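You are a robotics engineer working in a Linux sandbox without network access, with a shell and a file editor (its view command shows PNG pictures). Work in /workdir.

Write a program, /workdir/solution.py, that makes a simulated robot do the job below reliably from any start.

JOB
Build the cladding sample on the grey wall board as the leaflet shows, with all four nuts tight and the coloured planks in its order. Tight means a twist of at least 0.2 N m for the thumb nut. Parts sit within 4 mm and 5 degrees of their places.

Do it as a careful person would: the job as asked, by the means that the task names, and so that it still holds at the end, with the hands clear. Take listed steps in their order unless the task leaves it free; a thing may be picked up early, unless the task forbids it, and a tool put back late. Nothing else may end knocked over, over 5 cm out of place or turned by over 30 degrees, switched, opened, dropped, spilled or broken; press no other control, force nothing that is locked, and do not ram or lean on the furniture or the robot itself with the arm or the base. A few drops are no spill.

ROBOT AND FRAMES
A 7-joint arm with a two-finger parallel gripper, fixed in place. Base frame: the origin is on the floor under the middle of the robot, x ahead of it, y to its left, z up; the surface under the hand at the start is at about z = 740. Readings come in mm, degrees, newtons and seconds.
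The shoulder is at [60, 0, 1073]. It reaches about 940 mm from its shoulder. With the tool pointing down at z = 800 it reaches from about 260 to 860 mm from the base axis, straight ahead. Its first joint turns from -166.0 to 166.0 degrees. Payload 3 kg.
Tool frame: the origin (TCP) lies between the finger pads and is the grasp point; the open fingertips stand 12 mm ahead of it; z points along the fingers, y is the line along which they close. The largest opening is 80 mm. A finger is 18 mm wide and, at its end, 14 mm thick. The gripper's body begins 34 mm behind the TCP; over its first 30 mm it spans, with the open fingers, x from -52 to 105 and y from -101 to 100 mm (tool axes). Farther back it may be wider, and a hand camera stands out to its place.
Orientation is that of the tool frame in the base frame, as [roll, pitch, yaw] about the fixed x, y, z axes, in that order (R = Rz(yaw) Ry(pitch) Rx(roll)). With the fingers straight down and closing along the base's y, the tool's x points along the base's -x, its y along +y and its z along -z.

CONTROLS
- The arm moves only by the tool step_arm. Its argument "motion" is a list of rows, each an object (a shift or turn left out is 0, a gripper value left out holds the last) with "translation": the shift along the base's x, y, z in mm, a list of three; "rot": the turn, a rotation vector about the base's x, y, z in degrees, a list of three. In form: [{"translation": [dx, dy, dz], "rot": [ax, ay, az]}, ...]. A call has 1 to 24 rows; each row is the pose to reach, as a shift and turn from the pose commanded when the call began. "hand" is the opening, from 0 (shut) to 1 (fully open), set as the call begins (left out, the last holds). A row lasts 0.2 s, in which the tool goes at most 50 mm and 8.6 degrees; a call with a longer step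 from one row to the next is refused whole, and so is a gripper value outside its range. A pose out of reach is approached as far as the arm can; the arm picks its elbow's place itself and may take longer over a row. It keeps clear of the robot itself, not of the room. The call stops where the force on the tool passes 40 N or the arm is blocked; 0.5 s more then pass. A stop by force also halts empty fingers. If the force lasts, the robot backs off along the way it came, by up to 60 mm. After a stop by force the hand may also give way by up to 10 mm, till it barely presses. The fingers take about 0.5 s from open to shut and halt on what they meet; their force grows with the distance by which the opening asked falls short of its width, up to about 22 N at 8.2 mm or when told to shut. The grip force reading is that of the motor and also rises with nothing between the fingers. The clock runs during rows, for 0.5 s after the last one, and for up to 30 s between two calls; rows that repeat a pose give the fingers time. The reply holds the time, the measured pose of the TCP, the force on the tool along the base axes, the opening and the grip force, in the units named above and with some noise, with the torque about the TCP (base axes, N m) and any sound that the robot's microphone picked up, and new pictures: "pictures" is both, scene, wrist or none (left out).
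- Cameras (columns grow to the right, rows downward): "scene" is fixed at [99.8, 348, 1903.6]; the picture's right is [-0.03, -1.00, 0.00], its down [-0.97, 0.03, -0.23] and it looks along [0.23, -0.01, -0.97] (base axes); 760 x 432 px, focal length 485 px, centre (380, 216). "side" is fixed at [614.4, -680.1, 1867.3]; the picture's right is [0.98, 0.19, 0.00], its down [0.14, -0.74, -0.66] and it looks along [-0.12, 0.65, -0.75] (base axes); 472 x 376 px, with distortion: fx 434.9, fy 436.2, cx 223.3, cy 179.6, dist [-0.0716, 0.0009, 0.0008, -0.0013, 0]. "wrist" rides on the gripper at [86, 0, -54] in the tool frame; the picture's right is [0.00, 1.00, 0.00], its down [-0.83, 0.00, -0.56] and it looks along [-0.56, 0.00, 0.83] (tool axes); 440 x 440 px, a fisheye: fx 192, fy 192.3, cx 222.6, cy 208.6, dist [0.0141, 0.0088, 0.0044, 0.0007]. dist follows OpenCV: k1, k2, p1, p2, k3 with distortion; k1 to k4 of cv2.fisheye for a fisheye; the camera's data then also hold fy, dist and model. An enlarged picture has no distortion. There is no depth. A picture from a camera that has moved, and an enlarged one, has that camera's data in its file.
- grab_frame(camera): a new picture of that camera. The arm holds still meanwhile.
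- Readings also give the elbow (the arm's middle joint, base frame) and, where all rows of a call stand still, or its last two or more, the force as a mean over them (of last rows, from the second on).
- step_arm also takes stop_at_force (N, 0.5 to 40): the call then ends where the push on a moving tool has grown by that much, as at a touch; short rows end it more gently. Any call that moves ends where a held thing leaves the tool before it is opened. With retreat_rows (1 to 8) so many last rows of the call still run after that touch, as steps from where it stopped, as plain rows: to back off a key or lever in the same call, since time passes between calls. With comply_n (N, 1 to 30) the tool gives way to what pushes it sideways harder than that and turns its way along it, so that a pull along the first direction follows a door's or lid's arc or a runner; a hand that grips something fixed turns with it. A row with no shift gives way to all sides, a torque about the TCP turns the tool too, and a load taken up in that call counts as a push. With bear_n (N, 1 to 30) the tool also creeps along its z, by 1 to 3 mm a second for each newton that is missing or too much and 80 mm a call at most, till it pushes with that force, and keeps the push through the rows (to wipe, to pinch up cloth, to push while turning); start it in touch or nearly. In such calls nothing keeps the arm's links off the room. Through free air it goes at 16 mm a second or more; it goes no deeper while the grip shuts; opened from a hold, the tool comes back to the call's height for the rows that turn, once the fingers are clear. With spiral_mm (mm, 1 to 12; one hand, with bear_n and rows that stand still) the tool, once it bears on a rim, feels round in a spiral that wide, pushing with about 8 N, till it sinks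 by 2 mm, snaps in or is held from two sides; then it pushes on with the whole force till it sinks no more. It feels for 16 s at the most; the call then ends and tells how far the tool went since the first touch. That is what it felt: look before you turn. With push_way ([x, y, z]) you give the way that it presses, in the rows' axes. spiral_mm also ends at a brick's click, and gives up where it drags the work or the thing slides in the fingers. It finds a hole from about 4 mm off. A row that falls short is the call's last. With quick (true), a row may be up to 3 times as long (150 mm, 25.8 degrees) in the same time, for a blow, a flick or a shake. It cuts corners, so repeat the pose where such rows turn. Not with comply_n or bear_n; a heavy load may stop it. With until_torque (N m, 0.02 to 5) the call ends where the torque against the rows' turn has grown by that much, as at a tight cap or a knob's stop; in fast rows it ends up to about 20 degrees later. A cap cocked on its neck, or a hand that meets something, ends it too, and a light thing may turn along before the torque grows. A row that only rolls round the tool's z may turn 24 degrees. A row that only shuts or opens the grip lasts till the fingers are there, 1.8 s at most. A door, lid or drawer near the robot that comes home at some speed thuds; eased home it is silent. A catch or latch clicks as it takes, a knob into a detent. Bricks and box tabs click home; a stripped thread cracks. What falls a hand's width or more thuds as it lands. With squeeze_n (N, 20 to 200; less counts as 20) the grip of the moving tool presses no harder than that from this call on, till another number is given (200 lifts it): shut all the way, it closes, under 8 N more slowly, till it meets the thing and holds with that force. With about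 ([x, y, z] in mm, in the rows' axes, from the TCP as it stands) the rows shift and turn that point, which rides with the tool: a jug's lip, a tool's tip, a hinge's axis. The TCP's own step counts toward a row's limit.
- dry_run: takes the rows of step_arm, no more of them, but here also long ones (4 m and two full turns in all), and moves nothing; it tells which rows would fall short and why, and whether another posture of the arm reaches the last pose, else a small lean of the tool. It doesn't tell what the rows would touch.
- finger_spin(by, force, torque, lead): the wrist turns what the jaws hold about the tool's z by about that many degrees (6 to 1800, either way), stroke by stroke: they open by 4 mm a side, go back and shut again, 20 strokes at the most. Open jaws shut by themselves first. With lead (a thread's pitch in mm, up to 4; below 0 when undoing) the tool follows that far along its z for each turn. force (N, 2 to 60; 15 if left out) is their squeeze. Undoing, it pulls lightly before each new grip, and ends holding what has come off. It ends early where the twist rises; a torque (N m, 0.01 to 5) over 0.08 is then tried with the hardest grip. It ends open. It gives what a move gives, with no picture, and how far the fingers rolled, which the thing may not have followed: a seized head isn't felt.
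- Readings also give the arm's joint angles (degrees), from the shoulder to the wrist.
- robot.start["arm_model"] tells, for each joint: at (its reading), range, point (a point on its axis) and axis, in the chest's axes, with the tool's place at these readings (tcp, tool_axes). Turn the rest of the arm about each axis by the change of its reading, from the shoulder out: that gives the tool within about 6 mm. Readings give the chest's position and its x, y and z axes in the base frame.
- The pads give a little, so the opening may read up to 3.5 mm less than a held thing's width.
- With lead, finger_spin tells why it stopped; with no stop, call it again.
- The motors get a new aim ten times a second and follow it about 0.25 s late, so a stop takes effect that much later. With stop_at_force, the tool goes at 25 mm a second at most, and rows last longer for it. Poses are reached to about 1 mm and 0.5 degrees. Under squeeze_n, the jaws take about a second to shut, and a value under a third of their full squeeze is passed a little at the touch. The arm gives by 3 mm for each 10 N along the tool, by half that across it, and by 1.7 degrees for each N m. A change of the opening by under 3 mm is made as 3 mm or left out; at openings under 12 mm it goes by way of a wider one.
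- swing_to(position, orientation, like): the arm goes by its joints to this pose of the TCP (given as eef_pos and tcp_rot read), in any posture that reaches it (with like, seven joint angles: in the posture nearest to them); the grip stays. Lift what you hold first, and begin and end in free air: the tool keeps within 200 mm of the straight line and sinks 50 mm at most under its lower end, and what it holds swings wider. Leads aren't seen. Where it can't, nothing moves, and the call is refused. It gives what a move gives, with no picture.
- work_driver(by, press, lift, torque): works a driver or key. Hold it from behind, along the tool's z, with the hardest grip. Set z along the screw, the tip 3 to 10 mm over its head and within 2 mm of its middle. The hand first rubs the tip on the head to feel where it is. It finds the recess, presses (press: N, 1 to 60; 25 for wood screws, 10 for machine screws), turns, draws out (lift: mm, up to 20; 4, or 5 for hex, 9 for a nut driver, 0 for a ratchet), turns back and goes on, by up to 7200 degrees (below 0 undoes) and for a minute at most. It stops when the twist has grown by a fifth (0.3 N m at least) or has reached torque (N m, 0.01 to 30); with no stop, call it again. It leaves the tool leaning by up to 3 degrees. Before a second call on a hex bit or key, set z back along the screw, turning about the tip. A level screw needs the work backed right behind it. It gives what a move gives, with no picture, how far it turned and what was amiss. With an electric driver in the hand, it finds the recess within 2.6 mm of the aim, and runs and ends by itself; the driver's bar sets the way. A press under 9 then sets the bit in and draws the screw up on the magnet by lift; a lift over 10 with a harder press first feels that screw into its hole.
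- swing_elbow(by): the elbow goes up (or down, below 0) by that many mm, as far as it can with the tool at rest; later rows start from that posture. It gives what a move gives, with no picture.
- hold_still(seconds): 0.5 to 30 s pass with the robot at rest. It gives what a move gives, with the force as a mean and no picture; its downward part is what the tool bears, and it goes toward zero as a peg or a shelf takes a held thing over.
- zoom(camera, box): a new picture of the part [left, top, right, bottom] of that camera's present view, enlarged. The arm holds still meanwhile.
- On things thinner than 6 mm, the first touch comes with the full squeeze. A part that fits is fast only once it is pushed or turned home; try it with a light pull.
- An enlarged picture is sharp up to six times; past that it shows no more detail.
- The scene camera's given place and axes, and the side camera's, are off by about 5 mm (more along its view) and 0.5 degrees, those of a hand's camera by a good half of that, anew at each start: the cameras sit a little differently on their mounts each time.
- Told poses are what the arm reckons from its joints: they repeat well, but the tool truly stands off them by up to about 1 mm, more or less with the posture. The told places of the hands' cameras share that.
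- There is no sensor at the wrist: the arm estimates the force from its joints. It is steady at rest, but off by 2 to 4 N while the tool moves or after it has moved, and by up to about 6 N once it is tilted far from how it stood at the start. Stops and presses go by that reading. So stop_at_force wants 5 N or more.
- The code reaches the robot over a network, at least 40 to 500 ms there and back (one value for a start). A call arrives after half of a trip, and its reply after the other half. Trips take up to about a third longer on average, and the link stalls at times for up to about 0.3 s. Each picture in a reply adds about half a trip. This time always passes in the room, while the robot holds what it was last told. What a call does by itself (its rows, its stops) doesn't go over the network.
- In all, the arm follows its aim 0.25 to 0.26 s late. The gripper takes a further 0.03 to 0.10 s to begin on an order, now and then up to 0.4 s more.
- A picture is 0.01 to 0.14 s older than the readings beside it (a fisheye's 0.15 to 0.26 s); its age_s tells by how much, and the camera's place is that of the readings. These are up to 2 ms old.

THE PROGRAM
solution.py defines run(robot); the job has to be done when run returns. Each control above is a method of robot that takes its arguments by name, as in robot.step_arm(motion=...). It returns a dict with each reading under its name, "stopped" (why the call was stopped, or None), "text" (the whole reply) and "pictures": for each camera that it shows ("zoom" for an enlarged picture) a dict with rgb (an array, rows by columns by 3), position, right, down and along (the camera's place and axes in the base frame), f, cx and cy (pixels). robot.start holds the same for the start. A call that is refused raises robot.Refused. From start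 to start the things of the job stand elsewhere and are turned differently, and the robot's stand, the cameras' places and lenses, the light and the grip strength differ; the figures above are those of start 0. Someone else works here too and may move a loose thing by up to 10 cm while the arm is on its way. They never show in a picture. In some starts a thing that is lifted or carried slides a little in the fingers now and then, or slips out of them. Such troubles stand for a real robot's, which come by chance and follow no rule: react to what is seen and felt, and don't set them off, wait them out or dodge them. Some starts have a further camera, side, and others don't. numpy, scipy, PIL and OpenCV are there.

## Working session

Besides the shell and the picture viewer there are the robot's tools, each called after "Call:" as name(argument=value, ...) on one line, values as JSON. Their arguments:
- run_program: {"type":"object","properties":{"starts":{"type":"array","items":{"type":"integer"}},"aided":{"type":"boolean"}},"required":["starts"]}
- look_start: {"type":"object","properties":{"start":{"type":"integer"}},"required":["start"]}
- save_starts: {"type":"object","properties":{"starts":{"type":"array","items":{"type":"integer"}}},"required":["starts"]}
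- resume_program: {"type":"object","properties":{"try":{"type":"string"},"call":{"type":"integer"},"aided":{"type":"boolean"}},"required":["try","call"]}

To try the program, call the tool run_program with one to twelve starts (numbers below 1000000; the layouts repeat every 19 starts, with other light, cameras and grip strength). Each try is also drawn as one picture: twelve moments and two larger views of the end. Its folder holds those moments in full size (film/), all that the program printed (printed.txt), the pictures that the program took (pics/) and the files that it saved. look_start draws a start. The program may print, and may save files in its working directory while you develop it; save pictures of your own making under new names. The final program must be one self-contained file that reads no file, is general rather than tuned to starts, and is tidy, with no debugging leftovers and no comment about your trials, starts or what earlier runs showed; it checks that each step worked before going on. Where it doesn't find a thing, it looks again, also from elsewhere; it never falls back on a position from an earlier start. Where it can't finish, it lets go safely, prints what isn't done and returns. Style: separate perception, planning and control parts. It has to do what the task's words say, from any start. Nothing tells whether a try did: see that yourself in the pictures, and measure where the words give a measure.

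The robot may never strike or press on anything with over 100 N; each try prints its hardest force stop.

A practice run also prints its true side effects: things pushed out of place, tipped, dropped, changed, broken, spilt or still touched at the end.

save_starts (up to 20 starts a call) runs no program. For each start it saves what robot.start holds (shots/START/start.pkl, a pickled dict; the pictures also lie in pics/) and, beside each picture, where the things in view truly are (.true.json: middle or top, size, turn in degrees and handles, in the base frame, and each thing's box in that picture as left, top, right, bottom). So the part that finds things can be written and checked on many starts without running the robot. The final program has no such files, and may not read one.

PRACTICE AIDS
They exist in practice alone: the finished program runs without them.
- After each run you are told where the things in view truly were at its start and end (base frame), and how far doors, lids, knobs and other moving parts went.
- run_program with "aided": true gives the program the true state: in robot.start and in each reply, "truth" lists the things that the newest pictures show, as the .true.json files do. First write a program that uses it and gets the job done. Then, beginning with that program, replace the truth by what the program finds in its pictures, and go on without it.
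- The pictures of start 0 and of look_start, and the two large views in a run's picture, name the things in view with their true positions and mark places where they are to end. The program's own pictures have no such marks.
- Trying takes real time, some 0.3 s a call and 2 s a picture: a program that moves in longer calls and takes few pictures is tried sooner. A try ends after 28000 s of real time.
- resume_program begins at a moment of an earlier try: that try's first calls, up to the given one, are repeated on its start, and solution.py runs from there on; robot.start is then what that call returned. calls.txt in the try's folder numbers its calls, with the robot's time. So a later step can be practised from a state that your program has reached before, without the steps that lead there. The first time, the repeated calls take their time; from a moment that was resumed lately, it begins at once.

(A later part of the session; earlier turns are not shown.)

View /workdir/runs/019_start19/film.png

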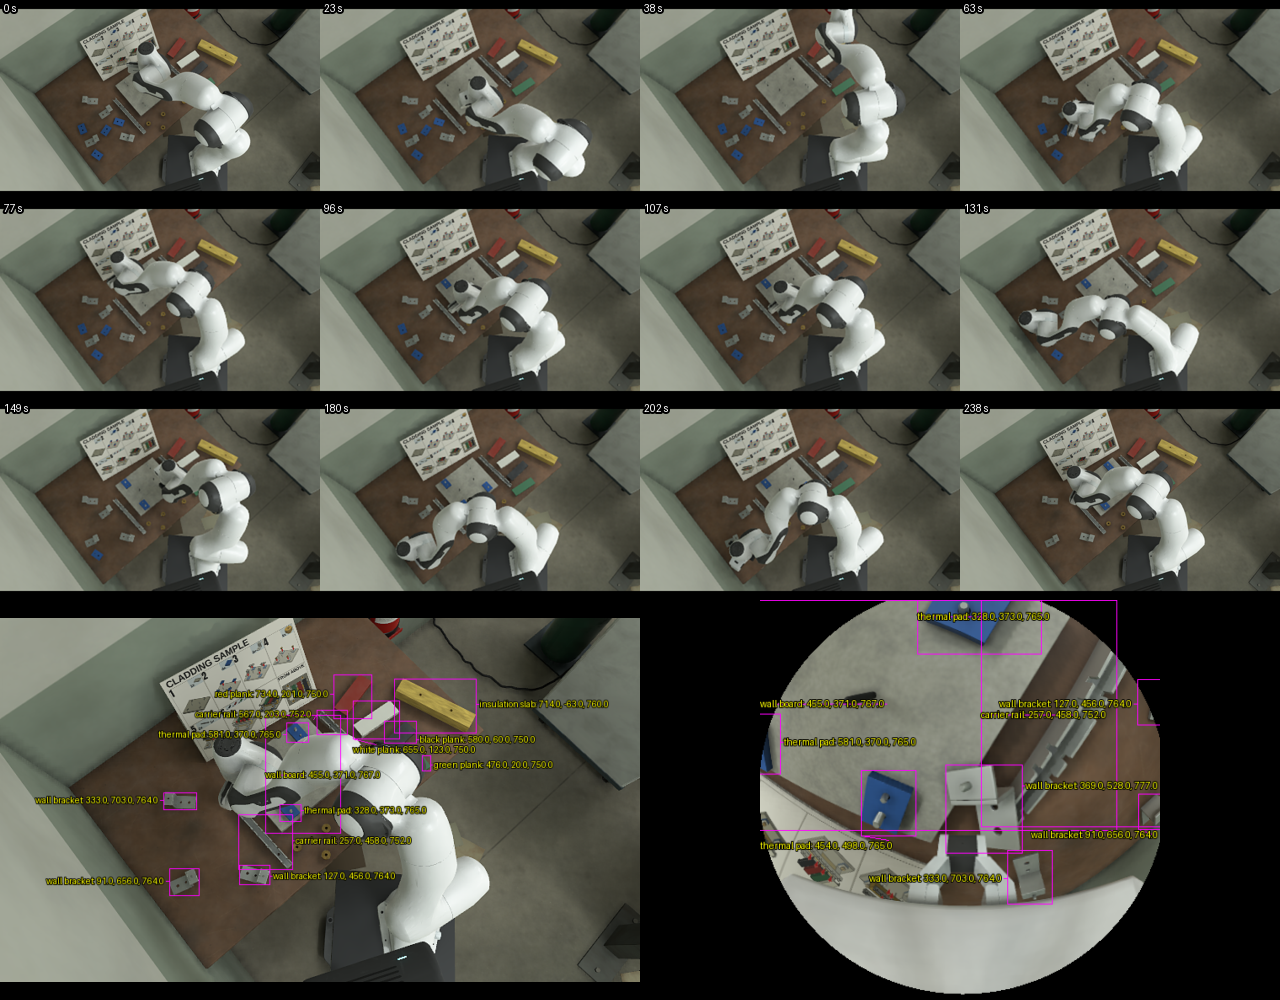

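```bash
cd /workdir; ls; wc -l src/*.py dev/*.py; cat solution.py; cat src/00_head.py src/10_shapes.py
```

```text
dev
pics
runs
shots
solution.py
src
start0
   139 src/00_head.py
   297 src/10_shapes.py
   289 src/20_views.py
   246 src/25_finding.py
    89 src/28_bench.py
   145 src/30_paths.py
   245 src/35_moves.py
    38 src/38_seats.py
   118 src/40_arm.py
   226 src/50_survey.py
   216 src/60_handling.py
    99 src/70_job.py
    28 dev/c1.py
    20 dev/c2.py
    20 dev/c3.py
    17 dev/data.py
    54 dev/ex.py
    20 dev/layouts.py
    38 dev/lib.py
    13 dev/m.py
     9 dev/m1.py
    15 dev/m2.py
    25 dev/m3.py
    50 dev/m4.py
    11 dev/m5.py
    68 dev/meas.py
    40 dev/off.py
    16 dev/ortho0.py
    81 dev/spy.py
     9 dev/sv.py
    26 dev/t1.py
     7 dev/t2.py
     9 dev/t3.py
     9 dev/t4.py
    34 dev/t5.py
     9 dev/t6.py
     2 dev/t7.py
    13 dev/t8.py
     6 dev/t9.py
    54 dev/xp.py
  2850 total
import sys; sys.path.insert(0,'/workdir/dev')
import spy
def run(robot): spy.main(robot)
"""Builds the cladding sample on the wall board in the order of the leaflet.

Lengths are in mm, angles in degrees, and poses are 4 x 4 matrices in the base frame.
The parts of this file: geometry, shapes, perception, planning, control, and the job itself.
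"""
import copy
import functools
import itertools
from collections import namedtuple
from dataclasses import dataclass, field
from functools import cached_property

import cv2
import numpy as np
from scipy import ndimage
from scipy.optimize import least_squares
from scipy.spatial.transform import Rotation


# ======================================================================================
# Geometry
# ======================================================================================

UP = np.array([0.0, 0.0, 1.0])


def turn(axis, angle):
    """Pose of a pure turn about the axis 'x', 'y' or 'z'."""
    c, s = np.cos(np.radians(angle)), np.sin(np.radians(angle))
    i, j = {'x': (1, 2), 'y': (2, 0), 'z': (0, 1)}[axis]
    pose = np.eye(4)
    pose[i, i], pose[i, j], pose[j, i], pose[j, j] = c, -s, s, c
    return pose


def shift(x=0.0, y=0.0, z=0.0):
    pose = np.eye(4)
    pose[:3, 3] = x, y, z
    return pose


def flat(x, y, z, yaw):
    return shift(x, y, z) @ turn('z', yaw)


def nudge(values):
    """Pose of a shift and a rotation vector."""
    pose = shift(*values[:3])
    pose[:3, :3] = Rotation.from_rotvec(values[3:], degrees=True).as_matrix()
    return pose


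def inverse(pose):
    result = np.eye(4)
    result[:3, :3] = pose[:3, :3].T
    result[:3, 3] = -pose[:3, :3].T @ pose[:3, 3]
    return result


def transform(pose, points):
    return np.asarray(points, float) @ pose[:3, :3].T + pose[:3, 3]


def moved_to(pose, position):
    result = pose.copy()
    result[:3, 3] = position
    return result


def rotation_between(first, second):
    """Rotation vector, in base axes, that takes the first pose's axes to the second's."""
    return Rotation.from_matrix(second[:3, :3] @ first[:3, :3].T).as_rotvec(degrees=True)


def distance(first, second):
    return float(np.linalg.norm(first[:3, 3] - second[:3, 3]))


def angle_between(first, second):
    return float(np.linalg.norm(rotation_between(first, second)))


def bearing(vector):
    return np.degrees(np.arctan2(vector[..., 1], vector[..., 0]))


def direction(angle):
    return np.array([np.cos(np.radians(angle)), np.sin(np.radians(angle)), 0.0])


def wrap(angle, middle=0.0):
    return (angle - middle + 180.0) % 360.0 - 180.0 + middle


def unit(vectors):
    return vectors / np.maximum(np.linalg.norm(vectors, axis=-1, keepdims=True), 1e-9)


def tool_pose(position, yaw, tilt=0.0):
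    """Fingers down, the camera looking toward the yaw; a positive tilt raises the camera."""
    return flat(*position, yaw) @ turn('y', 180.0 + tilt)


def tool_yaw(pose):
    return bearing(pose[..., :3, 1]) - 90.0


def block_corners(block):
    return np.array(list(itertools.product(block[0:2], block[2:4], block[4:6])), float)


class Boxes:
    """The blocks (x0, x1, y0, y1, z0, z1) of several things, given as (pose, blocks) pairs."""

    def __init__(self, placed):
        placed = list(placed)
        self.owners = np.repeat(np.arange(len(placed)), [len(blocks) for _, blocks in placed])
        poses = np.array([pose for pose, _ in placed]).reshape(-1, 4, 4)[self.owners]
        blocks = np.vstack([np.zeros((0, 6))] + [blocks for _, blocks in placed])
        self.axes = poses[:, :3, :3]
        self.halves = (blocks[:, 1::2] - blocks[:, 0::2]) / 2
        middles = blocks[:, 0::2] + self.halves
        self.centres = poses[:, :3, 3] + np.einsum('nij,nj->ni', self.axes, middles)
        self.extents = np.einsum('nij,nj->ni', np.abs(self.axes), self.halves)

    def gap(self, other, enough=30.0):
        """The smallest gap to the other boxes, by separating axes; negative if they overlap."""
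        apart = np.abs(self.centres[:, None] - other.centres) - self.extents[:, None] - other.extents
        i, j = np.nonzero(apart.max(2) < enough)
        if not len(i):
            return enough
        mine, theirs = self.axes[i].transpose(0, 2, 1), other.axes[j].transpose(0, 2, 1)
        crossed = np.cross(mine[:, :, None], theirs[:, None, :]).reshape(-1, 9, 3)
        parallel = np.linalg.norm(crossed, axis=2, keepdims=True) < 0.01
        axes = np.concatenate([mine, theirs, np.where(parallel, UP, unit(crossed))], axis=1)
        gaps = (np.abs(axes @ (self.centres[i] - other.centres[j])[:, :, None])
                - np.abs(axes @ self.axes[i]) @ self.halves[i][:, :, None]
                - np.abs(axes @ other.axes[j]) @ other.halves[j][:, :, None])
        return float(min(gaps.max(1).min(), enough))

# ======================================================================================
# Shapes of the kit's parts and of the hand
# ======================================================================================


class Shape:
    """A part made of blocks (x0, x1, y0, y1, z0, z1) with rounded edges, upright posts
    (x, y, radius, z0, z1, chamfer) and bores (x, y, radius, z0, z1). The hull is the set of
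    blocks that stands for it in collision checks."""

    def __init__(self, blocks=(), posts=(), bores=(), hull=None, rounding=0.0, spacing=2.0):
        self.blocks = np.array(blocks, float).reshape(-1, 6)
        self.posts, self.bores = list(posts), list(bores)
        around_posts = [(x - r, x + r, y - r, y + r, z0, z1) for x, y, r, z0, z1, _ in posts]
        self.hull = np.array(list(blocks) + around_posts if hull is None else hull, float)
        self.corners = np.vstack([block_corners(block) for block in self.hull])
        self.middle = (self.corners.min(0) + self.corners.max(0)) / 2
        self.radius = np.linalg.norm(self.corners - self.middle, axis=1).max()
        self.rounding, self.spacing = rounding, spacing

    def fills(self, points, grow=0.0):
        """Which points lie in the shape, taken without its bores and hollows."""
        if len(self.blocks):
            return blocks_hold(self.hull, points, grow)
        return np.any([(np.linalg.norm(points[:, :2] - (x, y), axis=1) < radius + grow)
                       & (points[:, 2] > z0 - grow) & (points[:, 2] <= z1 + grow)
                       for x, y, radius, z0, z1, _ in self.posts], axis=0)

    @cached_property
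    def _fixed_edges(self):
        """Points on the creases and rims: place, tangent, and the normals of the two faces
        that meet there (zero where the edge is not rounded)."""
        rows = []
        quadrants = np.array([(-1, -1), (-1, 1), (1, -1), (1, 1)])
        for block, axis in itertools.product(self.blocks, range(3)):
            low, high = block[0::2], block[1::2]
            count = int((high[axis] - low[axis]) / self.spacing)
            along, one, other = np.roll(np.eye(3), -axis, axis=0)
            steps = low[axis] + (high[axis] - low[axis]) * (np.arange(count) + 0.5) / max(count, 1)
            for a, b in itertools.product((low, high), repeat=2):
                line = steps[:, None] * along + a * one + b * other
                filled = np.array([blocks_hold(self.blocks, line + 0.2 * (i * one + j * other))
                                   for i, j in quadrants]).T
                for point, around in zip(line, filled):
                    if around.sum() % 2:
                        i, j = -quadrants[around.argmax()] * (around.sum() == 1)
                        rows.append((point, along, i * one, j * other))
        rims = [(x, y, r, z) for x, y, r, z0, z1 in self.bores for z in (z0, z1)]
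        for x, y, r, z0, z1, chamfer in self.posts:
            rims += [(x, y, r, z0), (x, y, r - chamfer, z1)]
        for x, y, radius, z in rims:
            count = max(10, int(4 * np.pi * radius / self.spacing))
            for out in (direction(360.0 * i / count) for i in range(count)):
                rows.append(((x, y, z) + radius * out, np.cross(UP, out), 0 * UP, 0 * UP))
        rows = np.array(rows)
        _, first = np.unique(np.round(rows[:, 0], 1), axis=0, return_index=True)
        return rows[np.sort(first)].transpose(1, 0, 2)

    def outline(self, eye):
        """The edge points that an eye (in the part's frame) sees, with their tangents."""
        points, tangents, one, other = self._fixed_edges
        a, b = (((eye - points) * normal).sum(1, keepdims=True) for normal in (one, other))
        facing = unit(np.where(a * b > 0, one + other, np.abs(b) * one + np.abs(a) * other))
        points, tangents = [points], [tangents]
        inward = [self.rounding * (facing - one - other)]
        for x, y, radius, z0, z1, chamfer in self.posts:
            toward = eye - (x, y, eye[2])
            spread = np.degrees(np.arccos(min(1.0, radius / max(np.linalg.norm(toward), 1e-6))))
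            heights = np.arange(z0 + 1.0, z1 - 0.9 - 1.5 * chamfer, self.spacing / 2)
            for side in (-spread, spread):
                foot = (x, y, 0.0) + radius * direction(bearing(toward) + side)
                points.append(foot + heights[:, None] * UP)
                tangents.append(np.tile(UP, (len(heights), 1)))
                inward.append(np.zeros((len(heights), 3)))
        points, tangents, inward = np.vstack(points), np.vstack(tangents), np.vstack(inward)
        seen = ~self.hides(points, eye)
        return (points + inward)[seen], tangents[seen]

    def hides(self, points, eye):
        hidden = blocks_hide(self.blocks, points, eye)
        ray = eye - points
        rise = np.where(np.abs(ray[:, 2]) < 1e-6, 1e-6, ray[:, 2])
        for x, y, radius, z0, z1, chamfer in self.posts:
            faces = np.array([[z0 + 0.1], [z1 - 0.1 - 1.5 * chamfer]])
            ends = np.clip((faces - points[:, 2]) / rise, 0.0, 1.0)
            offset = points[:, :2] - (x, y)
            nearest = -(offset * ray[:, :2]).sum(1) / np.maximum((ray[:, :2] ** 2).sum(1), 1e-9)
            nearest = np.clip(nearest, ends.min(0), ends.max(0))
            miss = np.linalg.norm(offset + nearest[:, None] * ray[:, :2], axis=1)
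            hidden |= (ends[0] != ends[1]) & (miss < radius - 0.1)
        return hidden


class Group:
    """Shapes, given as (pose, shape) pairs, that move as one and hide each other."""

    def __init__(self, members):
        self.members = list(members)
        self.corners = np.vstack([transform(pose, shape.corners) for pose, shape in self.members])
        self.middle = self.corners.mean(0)
        self.radius = np.linalg.norm(self.corners - self.middle, axis=1).max()

    def outline(self, eye):
        all_points, all_tangents = [], []
        for index, (pose, shape) in enumerate(self.members):
            points, tangents = shape.outline(transform(inverse(pose), eye))
            points, tangents = transform(pose, points), tangents @ pose[:3, :3].T
            for other_pose, other in self.members[:index] + self.members[index + 1:]:
                back = inverse(other_pose)
                seen = ~other.hides(transform(back, points), transform(back, eye))
                points, tangents = points[seen], tangents[seen]
            all_points.append(points)
            all_tangents.append(tangents)
        return np.vstack(all_points), np.vstack(all_tangents)


def blocks_hold(blocks, points, grow=0.0):
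    points = points[:, None, :]
    return ((points > blocks[:, 0::2] - grow) & (points < blocks[:, 1::2] + grow)).all(2).any(1)


def blocks_hide(blocks, points, eye, grow=-0.05):
    """Which of the points an eye cannot see for the blocks."""
    ray = (eye - points)[:, None, :]
    ray = np.where(np.abs(ray) < 1e-6, 1e-6, ray)
    low = (blocks[:, 0::2] - grow - points[:, None, :]) / ray
    high = (blocks[:, 1::2] + grow - points[:, None, :]) / ray
    enter = np.maximum(np.minimum(low, high).max(2), 0.0)
    leave = np.minimum(np.maximum(low, high).min(2), 1.0)
    return (enter < leave).any(1)


def _notched(length, notches, width):
    """The stretches of an edge of this length that lie between its notches."""
    cuts = sorted(side * x + half for x in notches for side in (-1, 1)
                  for half in (-width / 2, width / 2))
    cuts = [-length / 2] + cuts + [length / 2]
    return list(zip(cuts[0::2], cuts[1::2]))


TABLE_Z = 740.0
CORNERS = [(-1, 1), (1, 1), (-1, -1), (1, -1)]
STUD_X, STUD_Y, STUD_HEIGHT, STUD_PITCH = 90.0, 98.0, 24.0, 1.25
BOARD_THICKNESS = 20.0
PLANK_PLACES = (-99.0, -33.0, 33.0, 99.0)

# The board's frame lies in its top face; every other part's lies under its middle.
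BOARD = Shape(
    blocks=[(-150, 150, -125, 125, -BOARD_THICKNESS, 0)],
    posts=[(i * STUD_X, j * STUD_Y, 4, 0, STUD_HEIGHT, 1.2) for i, j in CORNERS]
    + [(i * STUD_X, j * 73, 3, 0, 17, 1.0) for i, j in CORNERS]
    + [(i * 55, 0, 3, 0, 34, 1.0) for i in (-1, 1)],
    rounding=1.0)
PAD = Shape(
    blocks=[(-20, 20, -29, 29, 0, 10)],
    bores=[(0, 9, 4.4, 0, 10), (0, -16, 3.5, 0, 10)],
    rounding=0.8)
BRACKET = Shape(
    blocks=[(-20, 20, -15.5, 42.5, 0, 4), (-20, 20, -19.5, -15.5, 0, 40),
            (-20, 20, -42.5, -19.5, 36, 40)],
    posts=[(0, -30.5, 3, 40, 49, 1.0)],
    bores=[(0, 22.5, 4.3, 0, 4), (0, -2.5, 3.3, 0, 4)],
    rounding=0.8)
NUT = Shape(
    posts=[(0, 0, 8, 0, 6, 0), (0, 0, 13.5, 6, 17, 0)],
    bores=[(0, 0, 4.3, 0, 17)],
    hull=[(-13, 13, -13, 13, 0, 17)])
SLAB = Shape(
    blocks=[(-130, 130, -26, 26, 0, 40)],
    bores=[(i * 55, 0, 4, 0, 40) for i in (-1, 1)])
RAIL = Shape(
    blocks=[(-140, 140, -11, 11, 0, 3)]
    + [(-140, 140, y, y + 3, 3, 14) for y in (-11, 8)]
    + [(x0, x1, y, y + 3, 14, 24) for y in (-11, 8)
       for x0, x1 in _notched(280, (10.5, 55.5, 76.5, 121.5), 5.4)],
    bores=[(i * 90, 0, 4, 0, 3) for i in (-1, 1)],
    hull=[(-140, 140, -11, 11, 0, 24)])
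PLANK = Shape(
    blocks=[(-75, 75, -24, 24, 17, 20)]
    + [(-75, 75, y, y + 3, 4, 17) for y in (-24, 21)]
    + [(x0, x1, y, y + 3, 0, 4) for y in (-24, 21) for x0, x1 in _notched(150, (45,), 26)],
    hull=[(-75, 75, -24, 24, 0, 20)])

# The leaflet's frame lies under the middle of its lower edge, with y up the leaning sheet.
LEAFLET = Shape(blocks=[(-213, 213, 0, 305, -2, 0)], hull=[(-216, 216, -3, 310, -260, 2)],
                spacing=4.0)
LEAFLET_LEAN = turn('x', 60.0)
DRAWING_MIDDLE, DRAWING_HALF = np.array([153.0, 67.0, 0.0]), np.array([45.5, 38.0, 0.0])


@dataclass(eq=False)
class Kind:
    """A kind of part. It looks the same in so many turns about its z, and on its way down it
    meets its pins or notches at the entry height over its seat. A pinch is a point of the part
    for the fingertips, the bearing along which they close, the width there, and how much worse
    it is than the best pinch. A press is a point on which they can bear to drag it."""

    name: str
    shape: Shape
    paint: str
    count: int = 1
    turns: int = 2
    entry: float = 0.0
    pinches: tuple = ()
    presses: tuple = ()


def _pinches_along(offsets, height, width):
    return [((side * x, 0, height), 90, width, 2.0 * x / offsets[-1])
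            for x in offsets for side in ((-1, 1) if x else (1,))]


WALL_BOARD = Kind('wall board', BOARD, 'grey')
PADS = Kind(
    'pad', PAD, 'blue', count=4, turns=1, entry=24.0,
    pinches=[((0, 0, 9), 0, 40, 0.0), ((0, -14, 9), 0, 40, 0.5), ((0, 14, 9), 0, 40, 0.5),
             ((0, 0, 9), 90, 58, 0.7), ((0, 0, 12), 0, 40, 1.5)],
    presses=list(itertools.product((-7, 0, 7), (-15, 0, 15), (10,))))
BRACKETS = Kind(
    'bracket', BRACKET, 'grey', count=4, turns=1, entry=14.0,
    pinches=[((0, -19, 28), 0, 40, 0.0), ((0, -31, 37), 0, 40, 2.0)]
    + [((0, -30.5, 48), yaw, 6, 6.0) for yaw in range(0, 180, 15)],
    presses=list(itertools.product((-7, 0, 7), (12, 22, 32), (4,))))
NUTS = Kind(
    'thumb nut', NUT, 'brass', count=4, turns=12,
    pinches=[((0, 0, 15), yaw, 27, 0.0) for yaw in range(0, 180, 30)],
    presses=[(0, 0, 17)])
SLABS = Kind(
    'slab', SLAB, 'yellow', entry=34.0,
    pinches=_pinches_along((0, 25, 60, 100), 28, 52),
    presses=list(itertools.product((-85, -25, 25, 85), (-13, 0, 13), (40,))))
RAILS = Kind(
    'rail', RAIL, 'grey', count=2, entry=9.0,
    pinches=_pinches_along((0, 33, 66, 105, 128), 17, 22))
PLANKS = [Kind(
    f'{paint} plank', PLANK, paint, entry=14.0,
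    pinches=_pinches_along((0, 20, 45, 62), 17, 48),
    presses=list(itertools.product((-50, -25, 0, 25, 50), (-8, 0, 8), (20,))))
    for paint in ('white', 'green', 'red', 'black')]
KIT = [SLABS, *PLANKS, RAILS, BRACKETS, PADS, NUTS]


@dataclass(eq=False)
class Part:
    """A part at a pose, with how well it matched and the pixels per mm it was seen at."""

    kind: Kind
    pose: np.ndarray
    match: float = 1.0
    detail: float = 0.0

    @property
    def solid(self):
        return self.pose, self.kind.shape.hull

    @property
    def middle(self):
        return transform(self.pose, self.kind.shape.middle)

    def overlaps(self, other):
        return Boxes([self.solid]).gap(Boxes([other.solid])) < -2.0


FULL_OPENING = 80.0
FINGER_TIP = 12.0


def finger_blocks(opening):
    """The two fingers in the tool frame, as steps that thicken toward the hand."""
    steps = [(9.0, 14.0, -4, FINGER_TIP), (9.5, 16.5, -10, -4), (10.0, 20.0, -17, -10),
             (10.5, 26.5, -34, -17)]
    half = opening / 2
    return np.array([(-x, x, *sorted((side * half, side * (half + thickness))), z0, z1)
                     for side in (-1, 1) for x, thickness, z0, z1 in steps])


class FingerMarks:
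    """The crisp edges of the two black finger pads, in the tool frame."""

    middle = np.zeros(3)

    def __init__(self, opening):
        lines = [((8.3, 2.0, 10.1), (8.3, 8.5, 10.1)), ((8.3, 9.5, -4.0), (8.3, 9.5, 8.6)),
                 ((-8.3, 2.0, -5.5), (-8.3, 7.0, -5.5)), ((-7.3, 8.05, -5.5), (5.3, 8.05, -5.5))]
        lines = np.array(lines) + (0, opening / 2, 0)
        lines = np.vstack([lines, lines * (1, -1, 1)])
        self.points = np.vstack([np.linspace(start, end, 10) for start, end in lines])
        self.tangents = np.repeat(unit(lines[:, 1] - lines[:, 0]), 10, axis=0)

    def outline(self, eye):
        return self.points, self.tangents


PALM = np.array([(-22, 22, -102, 102, -42, -34), (-32, 32, -103, 103, -100, -42)], float)
HAND_BODY = np.vstack([PALM, (-58, 108, -60, 60, -110, -41), (-60, 60, -60, 60, -290, -100)])
```

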